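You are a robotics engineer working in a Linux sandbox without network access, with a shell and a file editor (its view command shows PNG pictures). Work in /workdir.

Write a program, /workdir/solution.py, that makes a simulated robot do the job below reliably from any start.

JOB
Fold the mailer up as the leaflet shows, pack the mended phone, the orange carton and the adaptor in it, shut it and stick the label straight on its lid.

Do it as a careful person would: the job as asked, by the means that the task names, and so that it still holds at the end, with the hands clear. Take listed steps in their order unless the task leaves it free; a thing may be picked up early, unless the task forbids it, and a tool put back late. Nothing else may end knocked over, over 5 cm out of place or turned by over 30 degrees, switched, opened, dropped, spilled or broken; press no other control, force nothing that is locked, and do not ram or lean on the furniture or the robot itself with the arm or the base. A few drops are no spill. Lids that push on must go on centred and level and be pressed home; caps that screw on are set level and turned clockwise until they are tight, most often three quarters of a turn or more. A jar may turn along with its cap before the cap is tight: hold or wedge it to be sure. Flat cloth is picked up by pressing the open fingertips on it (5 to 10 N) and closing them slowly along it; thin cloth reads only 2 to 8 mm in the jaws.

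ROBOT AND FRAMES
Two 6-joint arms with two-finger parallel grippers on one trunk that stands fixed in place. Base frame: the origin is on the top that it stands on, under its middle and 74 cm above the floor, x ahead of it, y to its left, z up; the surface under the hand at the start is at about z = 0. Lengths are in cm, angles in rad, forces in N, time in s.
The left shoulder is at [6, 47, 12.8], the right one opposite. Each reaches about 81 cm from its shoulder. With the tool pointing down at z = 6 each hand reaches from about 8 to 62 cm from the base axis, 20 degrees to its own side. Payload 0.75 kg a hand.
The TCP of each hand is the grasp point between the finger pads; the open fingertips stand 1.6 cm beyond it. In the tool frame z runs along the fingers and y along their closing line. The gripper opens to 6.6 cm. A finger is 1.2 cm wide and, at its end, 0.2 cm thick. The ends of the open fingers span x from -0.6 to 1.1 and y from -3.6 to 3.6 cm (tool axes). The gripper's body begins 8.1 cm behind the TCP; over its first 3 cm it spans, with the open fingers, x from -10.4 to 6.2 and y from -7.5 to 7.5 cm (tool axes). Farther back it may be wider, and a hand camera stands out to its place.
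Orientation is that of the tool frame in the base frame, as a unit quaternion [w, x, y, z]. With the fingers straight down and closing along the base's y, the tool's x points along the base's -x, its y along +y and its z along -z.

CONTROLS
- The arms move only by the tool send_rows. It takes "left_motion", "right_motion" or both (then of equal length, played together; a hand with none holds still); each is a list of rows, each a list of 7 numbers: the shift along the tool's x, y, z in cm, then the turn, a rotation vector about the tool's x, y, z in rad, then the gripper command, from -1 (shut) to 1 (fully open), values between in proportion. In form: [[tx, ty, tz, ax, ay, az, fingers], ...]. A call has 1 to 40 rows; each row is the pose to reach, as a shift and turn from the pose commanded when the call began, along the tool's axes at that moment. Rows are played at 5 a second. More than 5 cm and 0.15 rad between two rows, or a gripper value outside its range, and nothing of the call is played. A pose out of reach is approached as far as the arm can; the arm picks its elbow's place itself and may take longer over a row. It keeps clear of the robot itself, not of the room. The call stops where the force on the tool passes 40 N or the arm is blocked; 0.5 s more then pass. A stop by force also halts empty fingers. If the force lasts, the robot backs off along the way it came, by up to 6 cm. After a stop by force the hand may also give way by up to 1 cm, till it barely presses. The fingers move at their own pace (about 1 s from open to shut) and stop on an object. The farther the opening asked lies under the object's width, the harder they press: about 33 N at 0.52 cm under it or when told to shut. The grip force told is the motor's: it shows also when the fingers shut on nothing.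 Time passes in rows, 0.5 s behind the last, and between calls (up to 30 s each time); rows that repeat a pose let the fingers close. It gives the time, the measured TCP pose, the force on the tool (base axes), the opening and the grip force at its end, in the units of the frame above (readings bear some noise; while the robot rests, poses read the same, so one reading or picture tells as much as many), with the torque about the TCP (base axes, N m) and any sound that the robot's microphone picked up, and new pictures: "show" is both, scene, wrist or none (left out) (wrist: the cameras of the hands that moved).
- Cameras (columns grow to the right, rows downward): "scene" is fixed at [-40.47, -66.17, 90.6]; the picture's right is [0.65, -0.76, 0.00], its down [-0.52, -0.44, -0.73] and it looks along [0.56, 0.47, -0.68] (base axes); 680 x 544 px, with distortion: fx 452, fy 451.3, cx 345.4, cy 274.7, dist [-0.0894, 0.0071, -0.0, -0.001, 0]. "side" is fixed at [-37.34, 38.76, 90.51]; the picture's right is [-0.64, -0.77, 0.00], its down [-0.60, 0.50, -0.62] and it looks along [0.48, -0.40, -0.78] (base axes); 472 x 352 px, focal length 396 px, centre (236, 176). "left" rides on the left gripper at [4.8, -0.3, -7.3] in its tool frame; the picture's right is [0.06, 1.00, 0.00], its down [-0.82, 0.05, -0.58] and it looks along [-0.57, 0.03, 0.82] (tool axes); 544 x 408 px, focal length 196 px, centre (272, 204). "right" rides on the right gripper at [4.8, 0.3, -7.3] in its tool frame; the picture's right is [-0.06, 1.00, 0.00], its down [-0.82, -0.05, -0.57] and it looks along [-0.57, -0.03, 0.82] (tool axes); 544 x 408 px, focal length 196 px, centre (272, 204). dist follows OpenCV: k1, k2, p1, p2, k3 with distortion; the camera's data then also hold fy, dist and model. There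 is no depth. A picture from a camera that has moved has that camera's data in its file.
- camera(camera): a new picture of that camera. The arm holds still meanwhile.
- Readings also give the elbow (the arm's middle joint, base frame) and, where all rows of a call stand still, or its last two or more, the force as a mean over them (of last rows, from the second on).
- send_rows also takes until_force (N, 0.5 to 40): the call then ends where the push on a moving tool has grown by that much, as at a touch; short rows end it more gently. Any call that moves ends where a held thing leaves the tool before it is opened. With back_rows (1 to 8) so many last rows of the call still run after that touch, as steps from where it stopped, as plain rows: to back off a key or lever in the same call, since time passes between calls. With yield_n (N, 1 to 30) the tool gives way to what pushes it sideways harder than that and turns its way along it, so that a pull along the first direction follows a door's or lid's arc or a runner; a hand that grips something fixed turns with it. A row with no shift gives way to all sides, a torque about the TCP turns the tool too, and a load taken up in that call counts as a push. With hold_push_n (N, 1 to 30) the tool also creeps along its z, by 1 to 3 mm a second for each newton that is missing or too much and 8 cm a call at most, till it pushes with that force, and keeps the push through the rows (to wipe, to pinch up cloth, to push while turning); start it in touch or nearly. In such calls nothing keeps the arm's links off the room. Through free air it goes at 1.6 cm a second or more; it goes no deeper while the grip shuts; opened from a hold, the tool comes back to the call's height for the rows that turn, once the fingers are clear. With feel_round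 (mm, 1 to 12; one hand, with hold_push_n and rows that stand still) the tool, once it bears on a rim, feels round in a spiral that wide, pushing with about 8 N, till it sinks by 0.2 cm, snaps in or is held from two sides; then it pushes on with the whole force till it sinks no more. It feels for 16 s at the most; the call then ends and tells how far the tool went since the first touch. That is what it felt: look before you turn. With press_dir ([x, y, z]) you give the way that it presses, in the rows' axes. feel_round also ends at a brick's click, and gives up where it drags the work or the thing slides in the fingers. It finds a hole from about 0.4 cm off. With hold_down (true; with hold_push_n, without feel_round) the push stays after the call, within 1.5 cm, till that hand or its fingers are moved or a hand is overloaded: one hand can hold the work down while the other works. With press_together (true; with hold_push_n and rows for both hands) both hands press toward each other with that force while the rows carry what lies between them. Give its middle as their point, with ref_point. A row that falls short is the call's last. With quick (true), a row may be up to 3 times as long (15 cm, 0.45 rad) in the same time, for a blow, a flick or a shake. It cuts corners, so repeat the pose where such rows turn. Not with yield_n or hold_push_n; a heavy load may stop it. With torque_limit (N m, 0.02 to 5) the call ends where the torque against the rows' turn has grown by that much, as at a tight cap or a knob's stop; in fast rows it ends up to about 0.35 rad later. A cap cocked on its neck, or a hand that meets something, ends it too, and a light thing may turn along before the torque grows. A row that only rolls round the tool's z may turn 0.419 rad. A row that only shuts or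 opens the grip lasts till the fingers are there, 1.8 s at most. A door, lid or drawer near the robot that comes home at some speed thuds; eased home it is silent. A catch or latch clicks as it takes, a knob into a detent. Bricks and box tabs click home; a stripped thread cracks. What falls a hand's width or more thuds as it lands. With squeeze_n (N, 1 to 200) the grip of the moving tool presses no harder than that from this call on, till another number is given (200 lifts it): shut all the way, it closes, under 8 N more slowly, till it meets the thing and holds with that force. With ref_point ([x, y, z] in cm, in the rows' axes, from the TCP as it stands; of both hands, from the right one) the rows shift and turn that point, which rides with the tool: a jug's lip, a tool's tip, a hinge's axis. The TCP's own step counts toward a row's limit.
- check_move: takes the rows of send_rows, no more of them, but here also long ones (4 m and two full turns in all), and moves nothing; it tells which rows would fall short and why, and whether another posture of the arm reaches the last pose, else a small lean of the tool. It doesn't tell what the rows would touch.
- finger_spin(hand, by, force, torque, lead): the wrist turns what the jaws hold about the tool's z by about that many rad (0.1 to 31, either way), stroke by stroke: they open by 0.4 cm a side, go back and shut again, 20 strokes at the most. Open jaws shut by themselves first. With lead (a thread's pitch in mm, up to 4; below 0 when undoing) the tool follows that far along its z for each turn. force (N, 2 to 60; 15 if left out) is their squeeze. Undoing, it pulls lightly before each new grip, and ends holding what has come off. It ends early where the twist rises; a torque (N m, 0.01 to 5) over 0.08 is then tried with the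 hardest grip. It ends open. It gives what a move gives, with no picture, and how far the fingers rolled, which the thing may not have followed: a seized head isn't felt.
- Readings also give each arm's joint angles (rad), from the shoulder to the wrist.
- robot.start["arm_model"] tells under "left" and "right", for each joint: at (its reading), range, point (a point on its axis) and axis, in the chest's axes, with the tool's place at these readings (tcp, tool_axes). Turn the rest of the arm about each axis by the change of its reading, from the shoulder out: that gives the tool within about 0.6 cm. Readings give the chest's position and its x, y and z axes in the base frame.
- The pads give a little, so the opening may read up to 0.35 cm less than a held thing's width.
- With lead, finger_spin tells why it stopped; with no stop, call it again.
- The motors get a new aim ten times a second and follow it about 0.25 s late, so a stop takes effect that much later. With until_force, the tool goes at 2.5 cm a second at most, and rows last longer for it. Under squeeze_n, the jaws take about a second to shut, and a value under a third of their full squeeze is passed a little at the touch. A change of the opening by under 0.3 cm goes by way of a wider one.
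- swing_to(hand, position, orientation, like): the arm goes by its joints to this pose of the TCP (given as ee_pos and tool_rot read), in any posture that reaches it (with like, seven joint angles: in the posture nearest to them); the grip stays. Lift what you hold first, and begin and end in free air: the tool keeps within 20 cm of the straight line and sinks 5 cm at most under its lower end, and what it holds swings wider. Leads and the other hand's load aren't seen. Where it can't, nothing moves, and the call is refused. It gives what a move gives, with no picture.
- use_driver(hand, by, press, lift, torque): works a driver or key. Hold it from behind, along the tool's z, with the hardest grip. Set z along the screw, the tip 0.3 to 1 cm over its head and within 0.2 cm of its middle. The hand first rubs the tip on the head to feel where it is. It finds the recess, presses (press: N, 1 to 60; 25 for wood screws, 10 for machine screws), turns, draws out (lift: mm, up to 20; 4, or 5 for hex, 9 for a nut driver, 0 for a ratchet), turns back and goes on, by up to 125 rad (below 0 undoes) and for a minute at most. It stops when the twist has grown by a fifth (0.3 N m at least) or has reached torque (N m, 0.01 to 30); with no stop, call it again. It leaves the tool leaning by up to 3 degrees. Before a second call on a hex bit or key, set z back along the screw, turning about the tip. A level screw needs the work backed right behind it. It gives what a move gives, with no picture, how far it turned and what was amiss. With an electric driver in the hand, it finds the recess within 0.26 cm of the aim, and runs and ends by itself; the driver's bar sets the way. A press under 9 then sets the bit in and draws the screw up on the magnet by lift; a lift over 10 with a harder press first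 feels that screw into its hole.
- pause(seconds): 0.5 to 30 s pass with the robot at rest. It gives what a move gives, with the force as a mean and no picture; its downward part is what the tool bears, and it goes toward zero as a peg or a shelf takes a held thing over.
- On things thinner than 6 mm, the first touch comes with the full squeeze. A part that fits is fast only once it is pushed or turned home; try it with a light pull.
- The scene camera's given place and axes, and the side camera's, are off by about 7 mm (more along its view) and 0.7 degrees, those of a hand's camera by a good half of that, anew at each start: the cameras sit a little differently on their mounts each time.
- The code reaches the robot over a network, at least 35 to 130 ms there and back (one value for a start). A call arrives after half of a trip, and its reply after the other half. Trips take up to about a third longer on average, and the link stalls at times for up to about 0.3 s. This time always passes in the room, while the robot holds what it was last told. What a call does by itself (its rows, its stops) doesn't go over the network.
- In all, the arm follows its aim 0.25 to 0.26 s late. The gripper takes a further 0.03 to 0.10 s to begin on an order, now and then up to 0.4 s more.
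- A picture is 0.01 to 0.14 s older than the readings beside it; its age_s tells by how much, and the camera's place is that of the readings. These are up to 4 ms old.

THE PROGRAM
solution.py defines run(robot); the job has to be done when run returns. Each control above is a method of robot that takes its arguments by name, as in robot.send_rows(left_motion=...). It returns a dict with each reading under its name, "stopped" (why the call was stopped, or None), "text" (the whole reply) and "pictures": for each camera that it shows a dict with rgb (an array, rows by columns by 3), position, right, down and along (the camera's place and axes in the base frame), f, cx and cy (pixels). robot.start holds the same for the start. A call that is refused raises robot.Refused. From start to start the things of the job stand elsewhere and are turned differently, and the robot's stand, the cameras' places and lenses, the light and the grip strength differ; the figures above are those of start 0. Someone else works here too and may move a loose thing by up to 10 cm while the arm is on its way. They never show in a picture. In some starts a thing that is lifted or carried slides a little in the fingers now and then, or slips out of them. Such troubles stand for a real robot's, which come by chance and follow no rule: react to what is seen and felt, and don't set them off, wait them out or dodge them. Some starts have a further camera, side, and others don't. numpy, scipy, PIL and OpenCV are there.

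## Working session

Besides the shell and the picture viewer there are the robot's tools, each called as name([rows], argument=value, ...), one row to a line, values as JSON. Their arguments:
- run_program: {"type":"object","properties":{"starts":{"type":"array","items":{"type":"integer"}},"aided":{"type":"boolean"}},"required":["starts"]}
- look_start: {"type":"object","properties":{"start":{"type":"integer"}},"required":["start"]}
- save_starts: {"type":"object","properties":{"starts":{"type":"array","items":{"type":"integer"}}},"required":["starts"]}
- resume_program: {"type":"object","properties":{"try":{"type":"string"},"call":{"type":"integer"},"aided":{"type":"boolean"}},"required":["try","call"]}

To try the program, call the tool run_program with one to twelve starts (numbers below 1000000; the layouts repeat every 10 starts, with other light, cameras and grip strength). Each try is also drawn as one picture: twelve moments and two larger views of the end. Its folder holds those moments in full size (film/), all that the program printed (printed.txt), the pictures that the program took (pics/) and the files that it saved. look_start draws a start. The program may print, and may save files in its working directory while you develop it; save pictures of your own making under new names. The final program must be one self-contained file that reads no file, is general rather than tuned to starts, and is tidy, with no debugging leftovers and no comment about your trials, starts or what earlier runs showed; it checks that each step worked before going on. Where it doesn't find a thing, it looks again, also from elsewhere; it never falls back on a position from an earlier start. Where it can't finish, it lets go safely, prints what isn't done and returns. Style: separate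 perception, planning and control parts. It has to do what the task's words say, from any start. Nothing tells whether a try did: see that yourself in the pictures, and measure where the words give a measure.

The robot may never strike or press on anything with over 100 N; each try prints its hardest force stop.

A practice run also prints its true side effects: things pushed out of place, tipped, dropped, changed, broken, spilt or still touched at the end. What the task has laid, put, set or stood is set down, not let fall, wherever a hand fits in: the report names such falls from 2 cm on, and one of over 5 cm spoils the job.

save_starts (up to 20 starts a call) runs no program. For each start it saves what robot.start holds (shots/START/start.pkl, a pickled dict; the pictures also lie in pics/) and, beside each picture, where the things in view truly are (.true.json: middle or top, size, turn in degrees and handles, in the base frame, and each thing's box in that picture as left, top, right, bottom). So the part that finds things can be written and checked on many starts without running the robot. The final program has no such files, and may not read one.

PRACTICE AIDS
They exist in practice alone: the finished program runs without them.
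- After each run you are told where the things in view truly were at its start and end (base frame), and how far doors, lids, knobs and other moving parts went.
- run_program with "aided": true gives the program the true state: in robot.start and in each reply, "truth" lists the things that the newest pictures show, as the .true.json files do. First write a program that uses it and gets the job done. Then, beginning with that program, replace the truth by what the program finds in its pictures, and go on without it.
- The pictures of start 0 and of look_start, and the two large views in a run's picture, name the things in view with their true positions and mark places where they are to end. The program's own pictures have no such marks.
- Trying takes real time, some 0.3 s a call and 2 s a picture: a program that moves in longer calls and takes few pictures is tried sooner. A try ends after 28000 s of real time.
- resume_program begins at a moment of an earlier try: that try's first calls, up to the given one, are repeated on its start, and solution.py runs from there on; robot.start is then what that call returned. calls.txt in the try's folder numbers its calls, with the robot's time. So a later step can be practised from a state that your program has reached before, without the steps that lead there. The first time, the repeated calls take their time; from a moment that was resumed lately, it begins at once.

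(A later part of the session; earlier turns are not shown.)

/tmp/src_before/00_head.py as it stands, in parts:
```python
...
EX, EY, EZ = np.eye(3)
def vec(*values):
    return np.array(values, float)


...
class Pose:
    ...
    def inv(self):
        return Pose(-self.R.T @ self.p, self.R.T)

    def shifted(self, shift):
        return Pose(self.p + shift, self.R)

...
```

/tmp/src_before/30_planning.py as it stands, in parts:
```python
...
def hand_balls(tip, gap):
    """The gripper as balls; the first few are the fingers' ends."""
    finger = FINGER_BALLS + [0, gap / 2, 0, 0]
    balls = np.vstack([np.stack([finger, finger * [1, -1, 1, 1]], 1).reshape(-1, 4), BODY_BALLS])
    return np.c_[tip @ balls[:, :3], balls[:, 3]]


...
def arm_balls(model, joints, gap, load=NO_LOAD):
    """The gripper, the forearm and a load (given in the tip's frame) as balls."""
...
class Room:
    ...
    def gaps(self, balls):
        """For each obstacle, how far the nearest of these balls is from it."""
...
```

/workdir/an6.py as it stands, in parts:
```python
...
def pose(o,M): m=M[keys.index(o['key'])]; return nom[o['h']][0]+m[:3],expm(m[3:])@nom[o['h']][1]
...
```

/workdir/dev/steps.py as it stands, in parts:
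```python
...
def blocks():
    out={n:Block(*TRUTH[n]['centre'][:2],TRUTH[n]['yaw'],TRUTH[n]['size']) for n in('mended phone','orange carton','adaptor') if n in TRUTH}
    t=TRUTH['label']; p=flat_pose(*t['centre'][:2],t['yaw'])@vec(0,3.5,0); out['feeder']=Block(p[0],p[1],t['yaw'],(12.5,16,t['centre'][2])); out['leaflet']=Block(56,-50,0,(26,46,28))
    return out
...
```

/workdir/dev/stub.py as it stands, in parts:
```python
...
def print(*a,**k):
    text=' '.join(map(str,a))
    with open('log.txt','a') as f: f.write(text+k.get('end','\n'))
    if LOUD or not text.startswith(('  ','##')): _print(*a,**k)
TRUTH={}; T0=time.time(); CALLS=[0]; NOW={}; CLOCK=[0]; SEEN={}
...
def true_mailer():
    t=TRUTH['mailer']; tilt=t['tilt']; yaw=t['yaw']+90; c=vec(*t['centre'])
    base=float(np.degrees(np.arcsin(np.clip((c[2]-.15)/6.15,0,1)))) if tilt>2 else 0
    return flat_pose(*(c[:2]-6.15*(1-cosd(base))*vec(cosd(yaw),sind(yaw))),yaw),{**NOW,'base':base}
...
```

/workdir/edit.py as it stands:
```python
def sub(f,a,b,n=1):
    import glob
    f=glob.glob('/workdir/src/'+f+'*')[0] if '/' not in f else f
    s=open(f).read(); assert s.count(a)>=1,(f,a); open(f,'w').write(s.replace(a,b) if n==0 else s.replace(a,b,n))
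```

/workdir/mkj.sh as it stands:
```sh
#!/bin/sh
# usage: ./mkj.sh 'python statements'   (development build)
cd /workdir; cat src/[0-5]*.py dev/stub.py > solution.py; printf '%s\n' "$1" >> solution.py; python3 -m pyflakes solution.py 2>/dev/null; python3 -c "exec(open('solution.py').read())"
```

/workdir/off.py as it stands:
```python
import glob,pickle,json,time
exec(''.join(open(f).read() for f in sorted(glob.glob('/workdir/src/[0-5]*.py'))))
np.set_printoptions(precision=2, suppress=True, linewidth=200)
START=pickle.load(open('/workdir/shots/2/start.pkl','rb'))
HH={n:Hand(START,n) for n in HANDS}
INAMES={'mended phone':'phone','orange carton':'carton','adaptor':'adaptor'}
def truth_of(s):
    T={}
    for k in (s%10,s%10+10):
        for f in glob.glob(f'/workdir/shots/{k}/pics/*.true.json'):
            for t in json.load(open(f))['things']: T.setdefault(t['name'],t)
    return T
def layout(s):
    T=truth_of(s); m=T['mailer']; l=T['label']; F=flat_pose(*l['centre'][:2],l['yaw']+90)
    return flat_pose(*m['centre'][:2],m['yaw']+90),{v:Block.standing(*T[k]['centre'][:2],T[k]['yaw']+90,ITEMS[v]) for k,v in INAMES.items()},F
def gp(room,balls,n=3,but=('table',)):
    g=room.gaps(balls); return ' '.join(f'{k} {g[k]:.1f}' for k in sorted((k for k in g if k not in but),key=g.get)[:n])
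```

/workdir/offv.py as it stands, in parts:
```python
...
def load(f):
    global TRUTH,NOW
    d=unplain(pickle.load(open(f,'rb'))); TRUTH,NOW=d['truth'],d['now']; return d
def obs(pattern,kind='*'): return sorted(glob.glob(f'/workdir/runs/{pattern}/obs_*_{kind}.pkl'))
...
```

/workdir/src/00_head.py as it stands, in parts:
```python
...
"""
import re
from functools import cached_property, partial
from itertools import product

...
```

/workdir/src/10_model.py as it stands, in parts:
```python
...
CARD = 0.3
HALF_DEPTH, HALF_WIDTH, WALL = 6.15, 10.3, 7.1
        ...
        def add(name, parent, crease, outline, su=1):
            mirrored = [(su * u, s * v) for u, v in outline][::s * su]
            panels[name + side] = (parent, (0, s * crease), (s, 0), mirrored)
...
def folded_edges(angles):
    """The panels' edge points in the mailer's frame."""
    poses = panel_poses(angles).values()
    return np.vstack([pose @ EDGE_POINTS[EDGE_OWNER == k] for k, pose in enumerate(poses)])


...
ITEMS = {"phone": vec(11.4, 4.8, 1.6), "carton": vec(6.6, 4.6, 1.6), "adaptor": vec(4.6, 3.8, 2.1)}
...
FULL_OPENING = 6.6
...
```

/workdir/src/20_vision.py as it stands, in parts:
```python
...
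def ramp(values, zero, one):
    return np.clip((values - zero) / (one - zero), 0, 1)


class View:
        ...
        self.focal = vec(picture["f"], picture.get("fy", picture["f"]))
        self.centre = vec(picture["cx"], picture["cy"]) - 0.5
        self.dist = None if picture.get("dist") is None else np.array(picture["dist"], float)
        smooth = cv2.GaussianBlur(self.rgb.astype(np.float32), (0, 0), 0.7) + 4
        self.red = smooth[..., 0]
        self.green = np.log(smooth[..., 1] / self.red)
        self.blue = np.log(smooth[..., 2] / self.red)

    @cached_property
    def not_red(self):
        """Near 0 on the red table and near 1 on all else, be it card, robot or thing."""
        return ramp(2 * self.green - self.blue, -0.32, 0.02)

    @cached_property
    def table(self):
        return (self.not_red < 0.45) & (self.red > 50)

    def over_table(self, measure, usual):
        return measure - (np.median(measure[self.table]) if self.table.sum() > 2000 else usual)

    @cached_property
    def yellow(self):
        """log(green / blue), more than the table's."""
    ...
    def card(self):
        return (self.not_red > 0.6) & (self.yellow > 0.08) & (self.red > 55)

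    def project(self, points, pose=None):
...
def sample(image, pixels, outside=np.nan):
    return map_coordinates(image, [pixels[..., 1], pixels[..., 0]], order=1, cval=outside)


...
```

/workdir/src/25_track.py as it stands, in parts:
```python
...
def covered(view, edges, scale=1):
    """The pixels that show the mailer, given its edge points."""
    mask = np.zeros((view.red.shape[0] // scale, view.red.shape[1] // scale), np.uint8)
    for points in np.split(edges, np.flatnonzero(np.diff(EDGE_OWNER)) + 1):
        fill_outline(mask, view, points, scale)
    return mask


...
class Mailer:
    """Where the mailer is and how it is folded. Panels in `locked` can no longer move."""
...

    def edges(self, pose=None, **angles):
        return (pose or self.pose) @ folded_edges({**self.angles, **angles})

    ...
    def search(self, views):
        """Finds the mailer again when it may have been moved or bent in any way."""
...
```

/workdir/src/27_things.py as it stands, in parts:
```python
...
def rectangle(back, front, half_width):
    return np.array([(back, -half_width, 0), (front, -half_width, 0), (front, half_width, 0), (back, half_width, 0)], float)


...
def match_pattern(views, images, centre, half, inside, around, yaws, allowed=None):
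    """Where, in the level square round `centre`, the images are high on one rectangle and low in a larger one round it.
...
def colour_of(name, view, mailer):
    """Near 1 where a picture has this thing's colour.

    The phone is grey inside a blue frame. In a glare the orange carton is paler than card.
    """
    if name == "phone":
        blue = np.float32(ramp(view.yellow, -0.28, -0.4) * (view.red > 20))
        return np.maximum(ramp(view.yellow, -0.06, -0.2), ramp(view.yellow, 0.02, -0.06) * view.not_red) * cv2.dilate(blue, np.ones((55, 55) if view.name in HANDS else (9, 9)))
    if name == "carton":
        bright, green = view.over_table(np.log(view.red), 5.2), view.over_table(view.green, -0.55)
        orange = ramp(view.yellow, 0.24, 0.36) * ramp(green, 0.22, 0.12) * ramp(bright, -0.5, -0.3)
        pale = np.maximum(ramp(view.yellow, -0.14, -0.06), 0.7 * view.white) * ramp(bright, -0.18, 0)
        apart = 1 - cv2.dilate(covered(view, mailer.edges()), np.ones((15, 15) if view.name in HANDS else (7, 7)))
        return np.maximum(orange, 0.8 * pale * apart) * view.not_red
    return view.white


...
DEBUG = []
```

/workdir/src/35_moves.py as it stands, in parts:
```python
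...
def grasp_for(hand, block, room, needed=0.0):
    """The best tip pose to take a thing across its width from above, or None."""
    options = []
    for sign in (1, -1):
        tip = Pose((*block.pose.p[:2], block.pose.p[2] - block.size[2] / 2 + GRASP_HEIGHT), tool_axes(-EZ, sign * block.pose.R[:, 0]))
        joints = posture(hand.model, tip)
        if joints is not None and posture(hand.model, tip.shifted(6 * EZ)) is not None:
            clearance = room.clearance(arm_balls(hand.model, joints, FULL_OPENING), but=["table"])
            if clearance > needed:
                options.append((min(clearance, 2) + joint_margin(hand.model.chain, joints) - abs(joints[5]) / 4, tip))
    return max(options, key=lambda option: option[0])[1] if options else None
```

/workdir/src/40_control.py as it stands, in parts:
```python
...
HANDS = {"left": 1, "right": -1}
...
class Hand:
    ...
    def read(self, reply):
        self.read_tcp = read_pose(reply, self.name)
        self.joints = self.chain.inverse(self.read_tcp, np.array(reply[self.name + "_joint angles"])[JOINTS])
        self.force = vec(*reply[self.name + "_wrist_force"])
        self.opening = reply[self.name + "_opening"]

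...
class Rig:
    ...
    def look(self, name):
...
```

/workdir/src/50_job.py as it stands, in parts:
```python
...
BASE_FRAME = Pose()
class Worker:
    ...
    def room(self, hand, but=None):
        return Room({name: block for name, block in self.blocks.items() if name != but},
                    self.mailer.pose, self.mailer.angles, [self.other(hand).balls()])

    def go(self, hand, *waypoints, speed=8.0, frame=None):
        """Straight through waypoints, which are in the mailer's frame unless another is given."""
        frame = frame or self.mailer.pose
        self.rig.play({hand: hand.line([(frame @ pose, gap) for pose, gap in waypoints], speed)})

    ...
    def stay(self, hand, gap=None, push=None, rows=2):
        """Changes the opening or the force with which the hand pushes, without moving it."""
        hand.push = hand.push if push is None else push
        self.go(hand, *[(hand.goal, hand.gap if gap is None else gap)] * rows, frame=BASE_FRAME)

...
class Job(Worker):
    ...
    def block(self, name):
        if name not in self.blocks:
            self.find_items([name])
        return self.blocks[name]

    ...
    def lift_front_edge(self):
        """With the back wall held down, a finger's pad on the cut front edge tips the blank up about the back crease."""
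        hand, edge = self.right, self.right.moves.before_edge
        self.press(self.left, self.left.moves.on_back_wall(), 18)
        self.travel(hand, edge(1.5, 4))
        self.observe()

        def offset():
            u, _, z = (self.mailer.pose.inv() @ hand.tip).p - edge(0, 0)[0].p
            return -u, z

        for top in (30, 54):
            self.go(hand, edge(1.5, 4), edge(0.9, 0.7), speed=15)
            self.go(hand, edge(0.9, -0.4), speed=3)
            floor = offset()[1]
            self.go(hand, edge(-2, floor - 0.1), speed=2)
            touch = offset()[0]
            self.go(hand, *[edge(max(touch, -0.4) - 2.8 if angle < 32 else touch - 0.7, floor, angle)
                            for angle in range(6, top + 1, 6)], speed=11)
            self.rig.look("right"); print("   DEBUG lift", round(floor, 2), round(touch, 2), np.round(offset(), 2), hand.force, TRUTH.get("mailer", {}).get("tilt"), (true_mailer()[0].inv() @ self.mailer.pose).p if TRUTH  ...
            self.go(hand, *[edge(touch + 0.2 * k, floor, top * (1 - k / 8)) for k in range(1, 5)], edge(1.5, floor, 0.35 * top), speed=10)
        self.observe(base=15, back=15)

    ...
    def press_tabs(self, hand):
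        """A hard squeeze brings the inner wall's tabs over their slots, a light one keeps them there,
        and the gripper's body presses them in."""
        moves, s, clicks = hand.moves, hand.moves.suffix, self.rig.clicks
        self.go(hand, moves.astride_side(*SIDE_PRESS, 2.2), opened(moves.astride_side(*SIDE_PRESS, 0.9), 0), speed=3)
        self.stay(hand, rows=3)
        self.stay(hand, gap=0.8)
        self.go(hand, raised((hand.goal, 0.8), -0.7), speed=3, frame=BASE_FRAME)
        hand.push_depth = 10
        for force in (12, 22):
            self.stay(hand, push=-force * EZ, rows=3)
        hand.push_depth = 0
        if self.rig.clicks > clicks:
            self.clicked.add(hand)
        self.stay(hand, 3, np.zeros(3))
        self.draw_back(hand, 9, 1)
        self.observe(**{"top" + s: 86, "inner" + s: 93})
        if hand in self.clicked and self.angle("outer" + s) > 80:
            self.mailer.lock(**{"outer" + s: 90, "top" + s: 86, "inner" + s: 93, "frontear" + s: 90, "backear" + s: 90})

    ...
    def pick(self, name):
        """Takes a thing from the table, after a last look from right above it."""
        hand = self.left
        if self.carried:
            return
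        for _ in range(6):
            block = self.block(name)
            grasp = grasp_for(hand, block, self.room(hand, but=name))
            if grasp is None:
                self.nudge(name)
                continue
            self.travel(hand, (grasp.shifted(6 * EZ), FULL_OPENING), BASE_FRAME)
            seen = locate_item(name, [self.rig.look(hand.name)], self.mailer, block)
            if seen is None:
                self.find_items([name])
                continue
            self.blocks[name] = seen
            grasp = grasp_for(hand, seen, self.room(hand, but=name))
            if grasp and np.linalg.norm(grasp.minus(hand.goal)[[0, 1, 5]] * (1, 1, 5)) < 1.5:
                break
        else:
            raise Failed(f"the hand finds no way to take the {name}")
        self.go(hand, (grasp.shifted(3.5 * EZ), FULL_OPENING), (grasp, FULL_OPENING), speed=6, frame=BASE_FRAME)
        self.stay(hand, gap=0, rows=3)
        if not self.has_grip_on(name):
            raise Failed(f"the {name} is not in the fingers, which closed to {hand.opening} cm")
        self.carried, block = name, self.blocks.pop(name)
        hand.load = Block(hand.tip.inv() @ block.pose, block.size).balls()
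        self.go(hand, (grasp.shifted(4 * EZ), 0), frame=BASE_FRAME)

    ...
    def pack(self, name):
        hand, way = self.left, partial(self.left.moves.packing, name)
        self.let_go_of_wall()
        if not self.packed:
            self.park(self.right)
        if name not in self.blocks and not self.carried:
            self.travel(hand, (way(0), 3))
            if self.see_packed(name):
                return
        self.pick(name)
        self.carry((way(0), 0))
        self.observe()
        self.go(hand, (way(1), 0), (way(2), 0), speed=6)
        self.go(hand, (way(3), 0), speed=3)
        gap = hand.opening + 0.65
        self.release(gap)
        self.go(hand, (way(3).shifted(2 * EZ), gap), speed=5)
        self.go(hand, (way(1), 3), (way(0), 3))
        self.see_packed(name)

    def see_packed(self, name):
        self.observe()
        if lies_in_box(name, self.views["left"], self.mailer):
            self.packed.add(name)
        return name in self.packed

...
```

```bash
cd /workdir; cat > /tmp/e1.py <<'EOF'
exec(open('/workdir/edit.py').read())
sub('40','''        short = re.search(r"as far as the arm can: row ([\\d, ]+)", reply["text"])
        if reply["stopped"] or (short and str(len(rows[:40])) in re.findall(r"\\d+", short.group(1))):
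''','''        if reply["stopped"] or "out of reach" in reply["text"]:
''')
sub('50','''            self.rig.look("right"); print("   DEBUG lift", round(floor, 2), round(touch, 2), np.round(offset(), 2), hand.force, TRUTH.get("mailer", {}).get("tilt"), (true_mailer()[0].inv() @ self.mailer.pose).p if TRUTH else "")
''','')
sub('50','''        self.go(hand, (grasp.shifted(3.5 * EZ), FULL_OPENING), (grasp, FULL_OPENING), speed=6, frame=BASE_FRAME)
''','''        self.go(hand, (grasp.shifted(3 * EZ), FULL_OPENING), frame=BASE_FRAME)
        self.go(hand, (grasp, FULL_OPENING), speed=3.5, frame=BASE_FRAME)
''')
EOF
python3 /tmp/e1.py; cat /tmp/q1.py; cat /tmp/p4.py; cat offv.py; cat dev/e_track.py; ls runs | tail -12; grep -n "" runs/111_start129/log.txt | sed -n '/## 13/,$p' | head -60
```

```text
exec(open('/workdir/offv.py').read())
f=obs('111_start123','track'); d=load([g for g in f if '0333' in g][0]); P,A=true_mailer(); M=Mailer(); M.__dict__.update(d['mailer']); M.angles['frontearR']=90
ims=[]
for v in d['views']:
    s=Silhouette(v); print(v.name,[round(float(M.score([s],frontearR=a)-M.score([s],frontearR=90)),1) for a in (0,15,30,45,60,75,105)])
    im=v.rgb[...,::-1].copy(); e=cv2.resize(s.evidence/s.area,v.red.shape[::-1],interpolation=cv2.INTER_NEAREST)
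    im[e>.5]=im[e>.5]//2+np.uint8([0,100,0]); draw_model(im,v,M.pose,{**M.angles,'frontearR':0},(255,0,0)); ims.append(crop(v,im,P,size=(544,408)))
cv2.imwrite('/workdir/pics/a.png',np.vstack([np.hstack(ims[:2]),np.hstack(ims[2:])]))
for r in sorted(glob.glob('/workdir/runs/1[01]*_start*/log.txt')):
    L=open(r).read(); m=re.findall(r'c(\d+) .*\n   lies_in_box (\w+) \[(.*)\]',L)
    if len(m)<3: continue
    d=load(obs(r.split('/')[-2],'track')[0].rsplit('_',2)[0]+f'_{int(m[2][0]):04d}_track.pkl'); v=[v for v in d['views'] if v.name=='left'][0]; P,A=true_mailer()
    c=vec(*TRUTH['adaptor']['centre'])+EZ; px=v.project(c+np.random.uniform(-1.3,1.3,(200,3))*[1,1,0]); fl=v.project(P@(vec(-1.5,-1,.3)+np.random.uniform(-.5,.5,(200,3))*[1,1,0]))
    print(r.split('/')[-2],[x[2] for x in m],'adaptor yellow %.2f red %.0f notred %.2f'%tuple(np.median(sample(i,px)) for i in (v.yellow,v.red,v.not_red)),'floor %.2f %.0f'%tuple(np.median(sample(i,fl)) for i in (v.yellow,v.red)))
exec(open('/workdir/off.py').read())
import collections
S,out=pickle.load(open('/workdir/runs/112_start124/probe.pkl','rb'))
h=Hand(S,'left'); rs=np.linspace(27,10,39); why=collections.Counter(); rows=[]
for az,yaw,z,R,text in out:
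    m=re.search(r'\(row (\d+): ([^;]*);',text)
    why[m and m.group(2)[:50]]+=1
    if not m: continue
    k=int(m.group(1)); r=rs[k-1]+.2
    tip=Pose((6+r*cosd(az),47+r*sind(az),z),R); q=posture(h.model,tip)
    if q is None or 'meet' not in m.group(2): continue
    B=arm_balls(h.model,q,6.6); D=cdist(B[:,:3],TRUNK_BALLS[:,:3])-B[:,3:]-TRUNK_BALLS[:,3]; i,j=np.unravel_index(D.argmin(),D.shape)
    rows.append((wrap(yaw-az-180),z,r,az,D.min(),i,j,np.hypot(*(B[i,:2]-(6,47)))-B[i,3],B[i,2],m.group(2)[-6:]))
print(why)
for r in sorted(rows)[::2]: print('cam %4.0f z %.1f r %.1f az %4.0f gap %.1f ball %d trunk %d radial %.1f at z %.1f %s'%r)
exec(open('/workdir/off.py').read())
STUB=open('/workdir/dev/stub.py').read(); exec(STUB[STUB.index('SHORT={'):STUB.index('PREV=[None]')]); exec(STUB[STUB.index('def true_mailer'):STUB.index('JOB=[None]')])
def load(f):
    global TRUTH,NOW
    d=unplain(pickle.load(open(f,'rb'))); TRUTH,NOW=d['truth'],d['now']; return d
def obs(pattern,kind='*'): return sorted(glob.glob(f'/workdir/runs/{pattern}/obs_*_{kind}.pkl'))
def tag(f): return f.split('/')[-2].replace('_start','_')+':'+f.split('/')[-1][4:8]
def draw_model(im,v,P,A,col=(0,255,0),k=1):
    for n,p in panel_poses(A).items():
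        pts=P@p@OUTLINES[n]
        for a,b in zip(pts,np.roll(pts,-1,0)):
            q=np.linspace(a,b,8); ok=v.depth(q)>1; px=((v.project(q)+.5)*k-.5)
            for i in range(7):
                if ok[i] and ok[i+1]: cv2.line(im,tuple((px[i]*8).astype(int).tolist()),tuple((px[i+1]*8).astype(int).tolist()),col,1,cv2.LINE_AA,3)
def crop(v,im,P,k=1,size=(320,240)):
    if v.name not in HANDS:
        c=v.project(P@vec(3,0,6))*k; h=int(v.focal[0]*30/v.depth(P.p)*k); x,y=int(c[0]),int(c[1]); im=np.pad(im,((400,400),(400,400),(0,0)))[400+y-h*3//4:400+y+h*3//4,400+x-h:400+x+h]
    return cv2.resize(im,size,interpolation=cv2.INTER_AREA if im.shape[1]>size[0] else cv2.INTER_CUBIC)
exec(open('/workdir/offv.py').read())
import sys
from multiprocessing import Pool
cv2.setNumThreads(1)
def seq(a):
    run,cams=a; out=[]; M=None
    for f in obs(run,'track')+[]:
        d=load(f); P,A=true_mailer(); views=[v for v in d['views'] if v.name in cams]
        if M is None: M=Mailer(); M.__dict__.update(d['mailer'])
        else:
            # changes the job made to the prior since the last observation
            M.pose=M.pose@last[0].inv()@d['mailer']['pose']
            for k,x in d['mailer']['angles'].items():
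                if abs(x-last[1].get(k,0))>.01: M.angles[k]=x
        t=time.time(); q=M.track(views,*d['args']); t=time.time()-t; last=(P,A)
        e=(P.inv()@M.pose); bad={k:round(M.angles[k]-x) for k,x in A.items() if abs(M.angles[k]-x)>THR and d['age'].get([n for n,s in SHORT.items() if s==k][0] if k!='base' else 'mailer',99)<4}
        out.append((tag(f),d['step'][:18],e.p[:2],e.yaw,bad,q,t))
        if np.linalg.norm(e.p[:2])>1.5 or any(abs(x)>25 for x in bad.values()): M.pose,M.angles=P,dict(A)
    return out
THR=7
cams=sys.argv[1].split(',')
with Pool(2) as p: R=p.map(seq,[(r,cams) for r in sys.argv[2:]],1)
for out in R:
    for t,s,e,y,bad,q,dt in out:
        if np.linalg.norm(e)>.35 or abs(y)>1.6 or bad or q>QT if (QT:=12) else 0: print(t[4:],s,e.round(1),round(y,1),' '.join(f'{k}{x:+d}' for k,x in bad.items()),'q',round(q))
    E=np.array([[*o[2],o[3],o[5],o[6]] for o in out]); print('==',out[0][0],len(out),'median',np.median(E,0),'mad',np.median(abs(E[:,:3]),0))
106_start114
107_start114
108_start114
109_start111
110_start111
111_start122
111_start123
111_start124
111_start126
111_start127
111_start129
112_start124
51:## 13 roll the right side over c298 408s
52:  c309 [23.1  5.4] 0 t0 topR=3  [t10] ERR [-0.3  -0.16] -0.4 tuck+8
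53:  c314 [23.1  5.4] 0 t0 outerR=3  [t10] ERR [-0.31 -0.12] -0.3 tuck+9
54:  c321 [23.   5.5] -1 t0 outerR=90 innerR=10 topR=46  [t10] ERR [-0.32 -0.08] 0.1 tuck+9
55:  c326 [23.3  5.8] 1 t0 backearR=89 innerR=58 topR=90  [t10] ERR [-0.46 -0.12] -0.9 backearR+5 tuck+9 innerR+5 topR-6
56:   >> call 332 heard: click, click | stopped in row 3 (right hand): the force on the tool passed its limit at 46 N (the readings are from after the stop); the commanded pose is now the measured one [[-0.4, -6.5, 19.8], [-3.4, -5.6, 30.5]] -> [[0.6, -2.3, 2.2], [1.8, 8.4, -2.1]]
57:roll the right side over: a move ended early: stopped in row 3 (right hand): the force on the tool passed its limit at 46 N (the readings are from after the stop); the commanded pose is now the measured one.
58:  c340 [23.3  5.6] 0 t0 innerR=95 topR=84  [s10] ERR [-0.3  -0.08] -0.7 tuck+6 innerR-30
59:  c349 [22.8  5.7] -3 t0   [t10] ERR [-0.31 -0.11] -0.5 tuck+6 innerR-31
60:  c361 [22.7  5.6] -4 t0 innerR=91 topR=89  [t10] ERR [-0.27 -0.09] 0.1 tuck+6
61:roll the right side over: not yet as it should be.
62:   >> call 363 right hand out of reach, approached as far as the arm can: row 3 (row 3: the arm would meet the robot's body; short by 1.0 cm and 0.0 rad)
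63:  c369 [22.7  5.7] -4 t0   [s10] ERR [-0.3  -0.16] -0.1 backearR+5 tuck+7 topR-7
64:   >> call 377 stopped in row 3 (right hand): the force on the tool passed its limit at 48 N (the readings are from after the stop); the commanded pose is now the measured one [[2.0, -4.5, 11.9], [1.0, 2.7, 28.4]] -> [[-0.5, 1.6, -1.2], [-0.2, 1.5, -2.2]]
65:roll the right side over: a move ended early: stopped in row 3 (right hand): the force on the tool passed its limit at 48 N (the readings are from after the stop); the commanded pose is now the measured one.
66:  c389 [22.4  5.6] -6 t0   [s10] ERR [-0.18 -0.14] 0.2 backearR+6 tuck+6
67:   >> call 400 right hand out of reach, approached as far as the arm can: row 1 (row 1: the arm would meet the robot's body; short by 0.6 cm and 0.017 rad)
68:  c406 [22.2  5.7] -7 t0   [t10] ERR [-0.31 -0.07] -0.1 backearR+6 tuck+6
69:roll the right side over: not yet as it should be.
70:   >> call 408 right hand out of reach, approached as far as the arm can: row 2 (row 2: the arm would meet the robot's body; short by 1.2 cm and 0.0 rad)
71:  c417 [22.2  5.7] -7 t0   [s10] ERR [-0.28 -0.19] -0.4 backearR+9 tuck+7
72:GIVEN UP 4 tries did not do it
73:mended phone [-17.9  18.    0.8] -72 0 [0.0, 1.6]; orange carton [ 5.6 22.3  0.8] -76 0 [0.0, 1.6]; adaptor [ 5.1 31.   1.1] 73 0 [0.0, 2.1]; label [ 10.2 -44.8   7.5] -56 0 [7.4, 7.6]; 
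```

```bash
cd /workdir; for f in runs/1[01]*_start*/log.txt; do echo $f $(grep -o "call [0-9]* heard: [a-z, ]*" $f | tr '\n' ';'); done; python3 /tmp/q1.py
```

```text
runs/100_start103/log.txt
runs/101_start103/log.txt
runs/102_start103/log.txt
runs/103_start103/log.txt
runs/104_start103/log.txt
runs/105_start110/log.txt call 265 heard: click, click;call 352 heard: click, click;
runs/105_start111/log.txt call 310 heard: click, click;call 397 heard: click, click;
runs/105_start114/log.txt
runs/105_start115/log.txt call 244 heard: click, click;call 331 heard: click, click;
runs/105_start118/log.txt call 242 heard: click, click;call 359 heard: click, click;
runs/105_start119/log.txt
runs/108_start114/log.txt
runs/109_start111/log.txt
runs/110_start111/log.txt
runs/111_start122/log.txt call 245 heard: click, click;call 332 heard: click, click;
runs/111_start123/log.txt call 279 heard: click, click;
runs/111_start124/log.txt call 322 heard: click, click;call 409 heard: click, click;
runs/111_start126/log.txt call 289 heard: click, click;call 376 heard: click, click;
runs/111_start127/log.txt call 282 heard: click, click;call 368 heard: click, click;
runs/111_start129/log.txt call 244 heard: click, click;call 332 heard: click, click ;
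scene [0.0, 0.0, 0.0, 0.0, 0.0, 0.0, 0.0]
side [0.0, 0.0, 0.0, 0.0, 0.0, 0.0, 0.0]
left [-0.6, -0.2, -0.2, -0.2, -0.1, 0.0, 0.0]
right [11.5, 7.7, 3.2, 0.5, 0.0, 0.0, 0.0]
105_start110 ['0.89', '0.59', '0.44'] adaptor yellow -0.04 red 214 notred 1.00 floor 0.16 131
105_start111 ['0.86', '0.57', '0.45'] adaptor yellow -0.05 red 186 notred 1.00 floor 0.17 110
105_start115 ['0.85', '0.6', '0.47'] adaptor yellow -0.05 red 183 notred 1.00 floor 0.17 100
105_start118 ['0.82', '0.59', '0.32'] adaptor yellow -0.05 red 178 notred 0.85 floor 0.18 93
111_start122 ['0.85', '0.54', '0.37'] adaptor yellow -0.05 red 200 notred 0.96 floor 0.17 118
111_start126 ['0.83', '0.55', '0.52'] adaptor yellow -0.06 red 195 notred 1.00 floor 0.17 114
111_start127 ['0.82', '0.58', '0.22', '0.2'] adaptor yellow -0.04 red 160 notred 1.00 floor 0.18 120
```

```bash
cd /workdir; cat > /tmp/q2.py <<'EOF'
exec(open('/workdir/offv.py').read())
for run in sorted(glob.glob('/workdir/runs/105_start*')+glob.glob('/workdir/runs/111_start*')):
    F=obs(run.split('/')[-1],'track')[::3]; fing=[];cardr=[];tab=[];fy=[]
    for f in F:
        d=load(f); P,A=true_mailer()
        for v in d['views']:
            if v.name not in HANDS or v.table.sum()<2000: continue
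            t=np.median(v.red[v.table]); tab.append(t)
            B=hand_balls(d['tips'][v.name],v.opening)[4:40]; px=v.project(B[:,:3]); r=sample(v.red,px); c=sample(np.float32(v.card),px); ok=np.isfinite(r)
            fing.append((np.median(r[ok])/t,np.mean(c[ok]>.5),np.median(sample(v.yellow,px)[ok])))
            m=cv2.erode(covered(v,P@folded_edges(A)),np.ones((9,9)))>0
            k=m&(v.not_red>.6)&(v.yellow>.08)&(v.red>55)
            if k.sum()>500: cardr.append(np.percentile(v.red[k],[5,20,50])/t)
    if fing: fing=np.array(fing); print(run[-12:],'table',np.percentile(tab,[5,50,95]).round(),'finger',np.percentile(fing[:,0],[50,90,100]),'ascard',np.percentile(fing[:,1],[50,90,100]),'y',np.percentile(fing[:,2],[10,50,90]),'card',np.percentile(cardr,20,axis=0))
EOF
python3 /tmp/q2.py
```

```text
105_start110 table [142. 178. 227.] finger [0.24 0.3  0.34] ascard [0.02 0.24 0.46] y [-0.01  0.06  0.15] card [0.39 0.57 0.73]
105_start111 table [137. 180. 205.] finger [0.24 0.32 0.41] ascard [0.03 0.17 0.35] y [-0.03  0.03  0.13] card [0.41 0.57 0.67]
105_start114 table [ 95. 149. 179.] finger [0.29 0.35 0.36] ascard [0.   0.31 0.39] y [0.01 0.06 0.13] card [0.43 0.9  1.06]
105_start115 table [131. 164. 184.] finger [0.24 0.33 0.41] ascard [0.   0.08 0.15] y [-0.03  0.06  0.13] card [0.43 0.58 0.67]
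105_start118 table [131. 172. 207.] finger [0.23 0.28 0.36] ascard [0.   0.11 0.27] y [-0.01  0.06  0.13] card [0.4  0.56 0.74]
111_start122 table [125. 160. 200.] finger [0.25 0.33 0.37] ascard [0.   0.15 0.28] y [-0.02  0.08  0.14] card [0.4  0.56 0.7 ]
111_start123 table [166. 207. 234.] finger [0.27 0.29 0.37] ascard [0.17 0.33 0.42] y [-0.    0.05  0.12] card [0.35 0.66 0.89]
111_start124 table [150. 180. 226.] finger [0.25 0.29 0.4 ] ascard [0.09 0.25 0.33] y [-0.    0.08  0.13] card [0.34 0.56 0.72]
111_start126 table [133. 173. 200.] finger [0.25 0.31 0.35] ascard [0.02 0.13 0.33] y [-0.01  0.07  0.12] card [0.39 0.57 0.7 ]
111_start127 table [138. 175. 194.] finger [0.25 0.29 0.38] ascard [0.04 0.11 0.25] y [0.   0.06 0.19] card [0.4  0.58 0.75]
111_start129 table [181. 217. 257.] finger [0.26 0.35 0.37] ascard [0.24 0.4  0.5 ] y [-0.03  0.06  0.16] card [0.33 0.59 0.78]
```

View /workdir/pics/a.png

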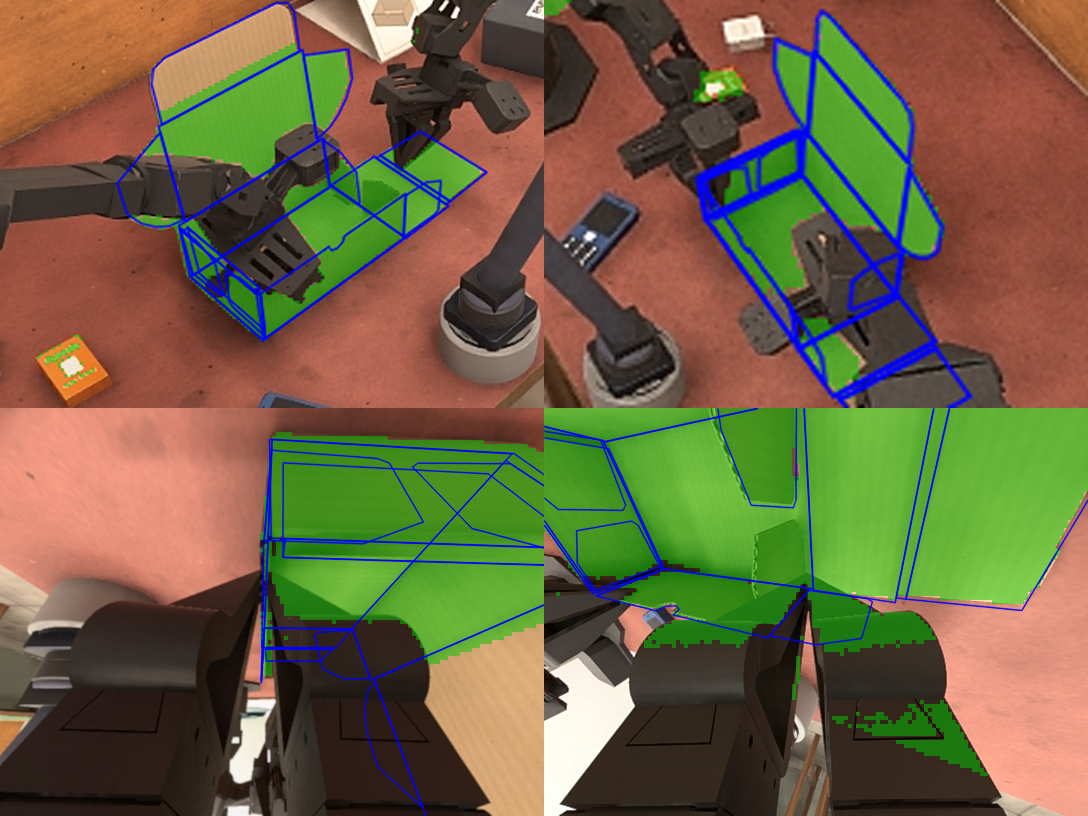

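```bash
cd /workdir; cat > /tmp/e2.py <<'EOF'
exec(open('/workdir/edit.py').read())
sub('20','''    @cached_property
    def yellow(self):''','''    @cached_property
    def bright(self):
        """log(red), more than the table's."""
        return self.over_table(np.log(self.red), 5.2)

    @cached_property
    def yellow(self):''')
sub('20','''(self.yellow > 0.08) & (self.red > 55)''','''(self.yellow > 0.08) & (self.red > 55) & (self.bright > -0.87)''')
sub('27','''        bright, green = view.over_table(np.log(view.red), 5.2), view.over_table(view.green, -0.55)
        orange = ramp(view.yellow, 0.24, 0.36) * ramp(green, 0.22, 0.12) * ramp(bright, -0.5, -0.3)
        pale = np.maximum(ramp(view.yellow, -0.14, -0.06), 0.7 * view.white) * ramp(bright, -0.18, 0)
''','''        orange = ramp(view.yellow, 0.24, 0.36) * ramp(view.over_table(view.green, -0.55), 0.22, 0.12) * ramp(view.bright, -0.5, -0.3)
        pale = np.maximum(ramp(view.yellow, -0.14, -0.06), 0.7 * view.white) * ramp(view.bright, -0.18, 0)
''')
sub('50','''        for force in (12, 22):
            self.stay(hand, push=-force * EZ, rows=3)
        hand.push_depth = 0
''','''        with suppress(Failed):  # the force's reading may pass its limit just as the tabs go in
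            for force in (12, 17, 22):
                if self.rig.clicks < clicks + 2:
                    self.stay(hand, push=-force * EZ, rows=3)
        hand.push_depth = 0
''')
sub('00','''import re
''','''import re
from contextlib import suppress
''')
EOF
python3 /tmp/e2.py; ./mkj.sh ""; cat > /tmp/q3.py <<'EOF'
exec(open('/workdir/offv.py').read())
def cand(name,view,M):
    if name=='adaptor': 
        g=np.float32(ramp(view.yellow,0.1,0.02)*ramp(view.yellow,-0.25,-0.15)*ramp(view.bright,-0.7,-0.5)*view.not_red)
        return g
    return colour_of(name,view,M)
def test(name,view,M,col):
    def inside(x, y):
        local = M.pose.inv() @ np.stack(np.broadcast_arrays(x, y, 0), -1)
        return (np.abs(local[..., :2]) < (HALF_DEPTH - 1.5, HALF_WIDTH - 2.5)).all(-1)
    size = ITEMS[name]; top = rectangle(-size[0] / 2, size[0] / 2, size[1] / 2)
    return match_pattern([view], [col(name, view, M)], M.pose @ vec(0, 0, CARD + size[2]), 10, top, top + 1.5 * np.sign(top), range(0, 180, 10), inside)[1]
ims=[]
for r in sorted(glob.glob('/workdir/runs/1[01]*_start*/log.txt')):
    L=open(r).read(); m=re.findall(r'c(\d+) .*\n   lies_in_box (\w+) \[(.*)\]',L)
    if len(m)<3: continue
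    out=[]
    for k in range(3):
        d=load(obs(r.split('/')[-2],'track')[0].rsplit('_',2)[0]+f'_{int(m[k][0]):04d}_track.pkl'); v=[v for v in d['views'] if v.name=='left'][0]; M=Mailer(); M.__dict__.update(d['mailer'])
        out.append([round(test(n,v,M,cand),2) for n in ITEMS])
    ims.append(np.hstack([v.rgb[...,::-1],np.uint8(255*cand('adaptor',v,M))[...,None].repeat(3,2)]))
    print(r.split('/')[-2],out)
cv2.imwrite('/workdir/pics/a.png',np.vstack(ims[-2:]))
EOF
python3 /tmp/q3.py; python3 /tmp/q1.py 2>&1 | head -4; python3 /tmp/q3.py >/dev/null
```

```text
105_start110 [[0.89, 0.0, 0.16], [0.89, 0.62, 0.16], [0.68, 0.33, 0.78]]
105_start111 [[0.86, 0.0, 0.16], [0.83, 0.58, 0.17], [0.59, 0.26, 0.77]]
105_start115 [[0.84, 0.0, 0.14], [0.8, 0.61, 0.15], [0.58, 0.26, 0.78]]
105_start118 [[0.82, 0.0, 0.15], [0.77, 0.59, 0.16], [0.59, 0.32, 0.64]]
111_start122 [[0.84, 0.0, 0.17], [0.84, 0.55, 0.18], [0.57, 0.2, 0.74]]
111_start126 [[0.83, 0.0, 0.17], [0.8, 0.56, 0.18], [0.61, 0.23, 0.78]]
111_start127 [[0.82, 0.0, 0.14], [0.73, 0.57, 0.16], [0.71, 0.3, 0.71]]
scene [0.0, 0.0, 0.0, 0.0, 0.0, 0.0, 0.0]
side [0.0, 0.0, 0.0, 0.0, 0.0, 0.0, 0.0]
left [-0.3, -0.2, -0.2, -0.2, -0.1, 0.0, 0.0]
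right [-1.3, -0.8, -0.4, -0.0, 0.0, 0.0, 0.0]
```

View /workdir/pics/a.png

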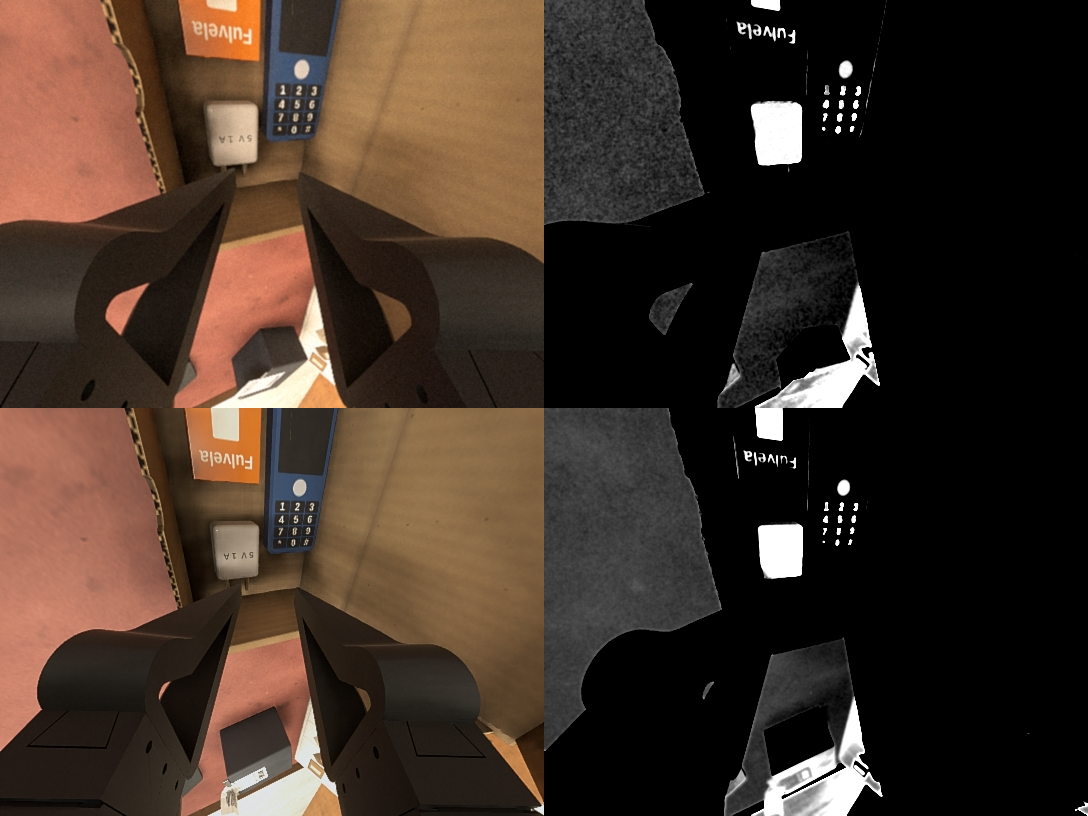

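```bash
cd /workdir; cat > /tmp/e3.py <<'EOF'
exec(open('/workdir/edit.py').read())
sub('27','''    def inside(x, y):
        local = mailer.pose.inv() @ np.stack(np.broadcast_arrays(x, y, 0), -1)
        return (np.abs(local[..., :2]) < (HALF_DEPTH - 1.5, HALF_WIDTH - 2.5)).all(-1)

    size = ITEMS[name]
    top = rectangle(-size[0] / 2, size[0] / 2, size[1] / 2)
    _, contrast = match_pattern([view], [colour_of(name, view, mailer)], mailer.pose @ vec(0, 0, CARD + size[2]), 10,
                                top, top + 1.5 * np.sign(top), range(0, 180, 10), inside)
    DEBUG.append((contrast,))
    return contrast > 0.3
''','''    size = ITEMS[name]
    top = rectangle(-size[0] / 2, size[0] / 2, size[1] / 2)
    colour = view.grey if name == "adaptor" else colour_of(name, view, mailer)
    _, contrast = match_pattern([view], [colour], mailer.pose @ vec(0, 0, CARD + size[2]), 10,
                                top, top + 1.5 * np.sign(top), range(0, 180, 10), mailer.is_under)
    DEBUG.append((contrast,))
    return contrast > 0.33
''')
sub('20','''    @cached_property
    def card(self):''','''    @cached_property
    def grey(self):
        """Near 1 on what is white, even in the shade."""
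        return ramp(self.yellow, 0.1, 0.02) * ramp(self.yellow, -0.25, -0.15) * ramp(self.bright, -0.7, -0.5) * self.not_red

    @cached_property
    def card(self):''')
sub('25','''    def edges(self, pose=None, **angles):''','''    def is_under(self, x, y):
        """Whether a thing with its middle here would lie on the base."""
        local = self.pose.inv() @ np.stack(np.broadcast_arrays(x, y, 0), -1)
        return (np.abs(local[..., :2]) < (HALF_DEPTH - 1.5, HALF_WIDTH - 2.5)).all(-1)

    def edges(self, pose=None, **angles):''')
sub('50','''            if self.see_packed(name):
                return
        self.pick(name)''','''            if self.see_packed(name) or self.mailer.is_under(*self.block(name).pose.p[:2]):
                self.packed.add(name)
                self.blocks.pop(name, None)
                return
        self.pick(name)''')
sub('35','''            clearance = room.clearance(arm_balls(hand.model, joints, FULL_OPENING), but=["table"])
            if clearance > needed:''','''            balls = arm_balls(hand.model, joints, FULL_OPENING)
            clearance = min(room.clearance(balls, but=["table"]), room.gaps(balls)["robot"] - 2)
            if clearance > needed:''')
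EOF
python3 /tmp/e3.py; ./mkj.sh ""
```

```text
(no output)
```

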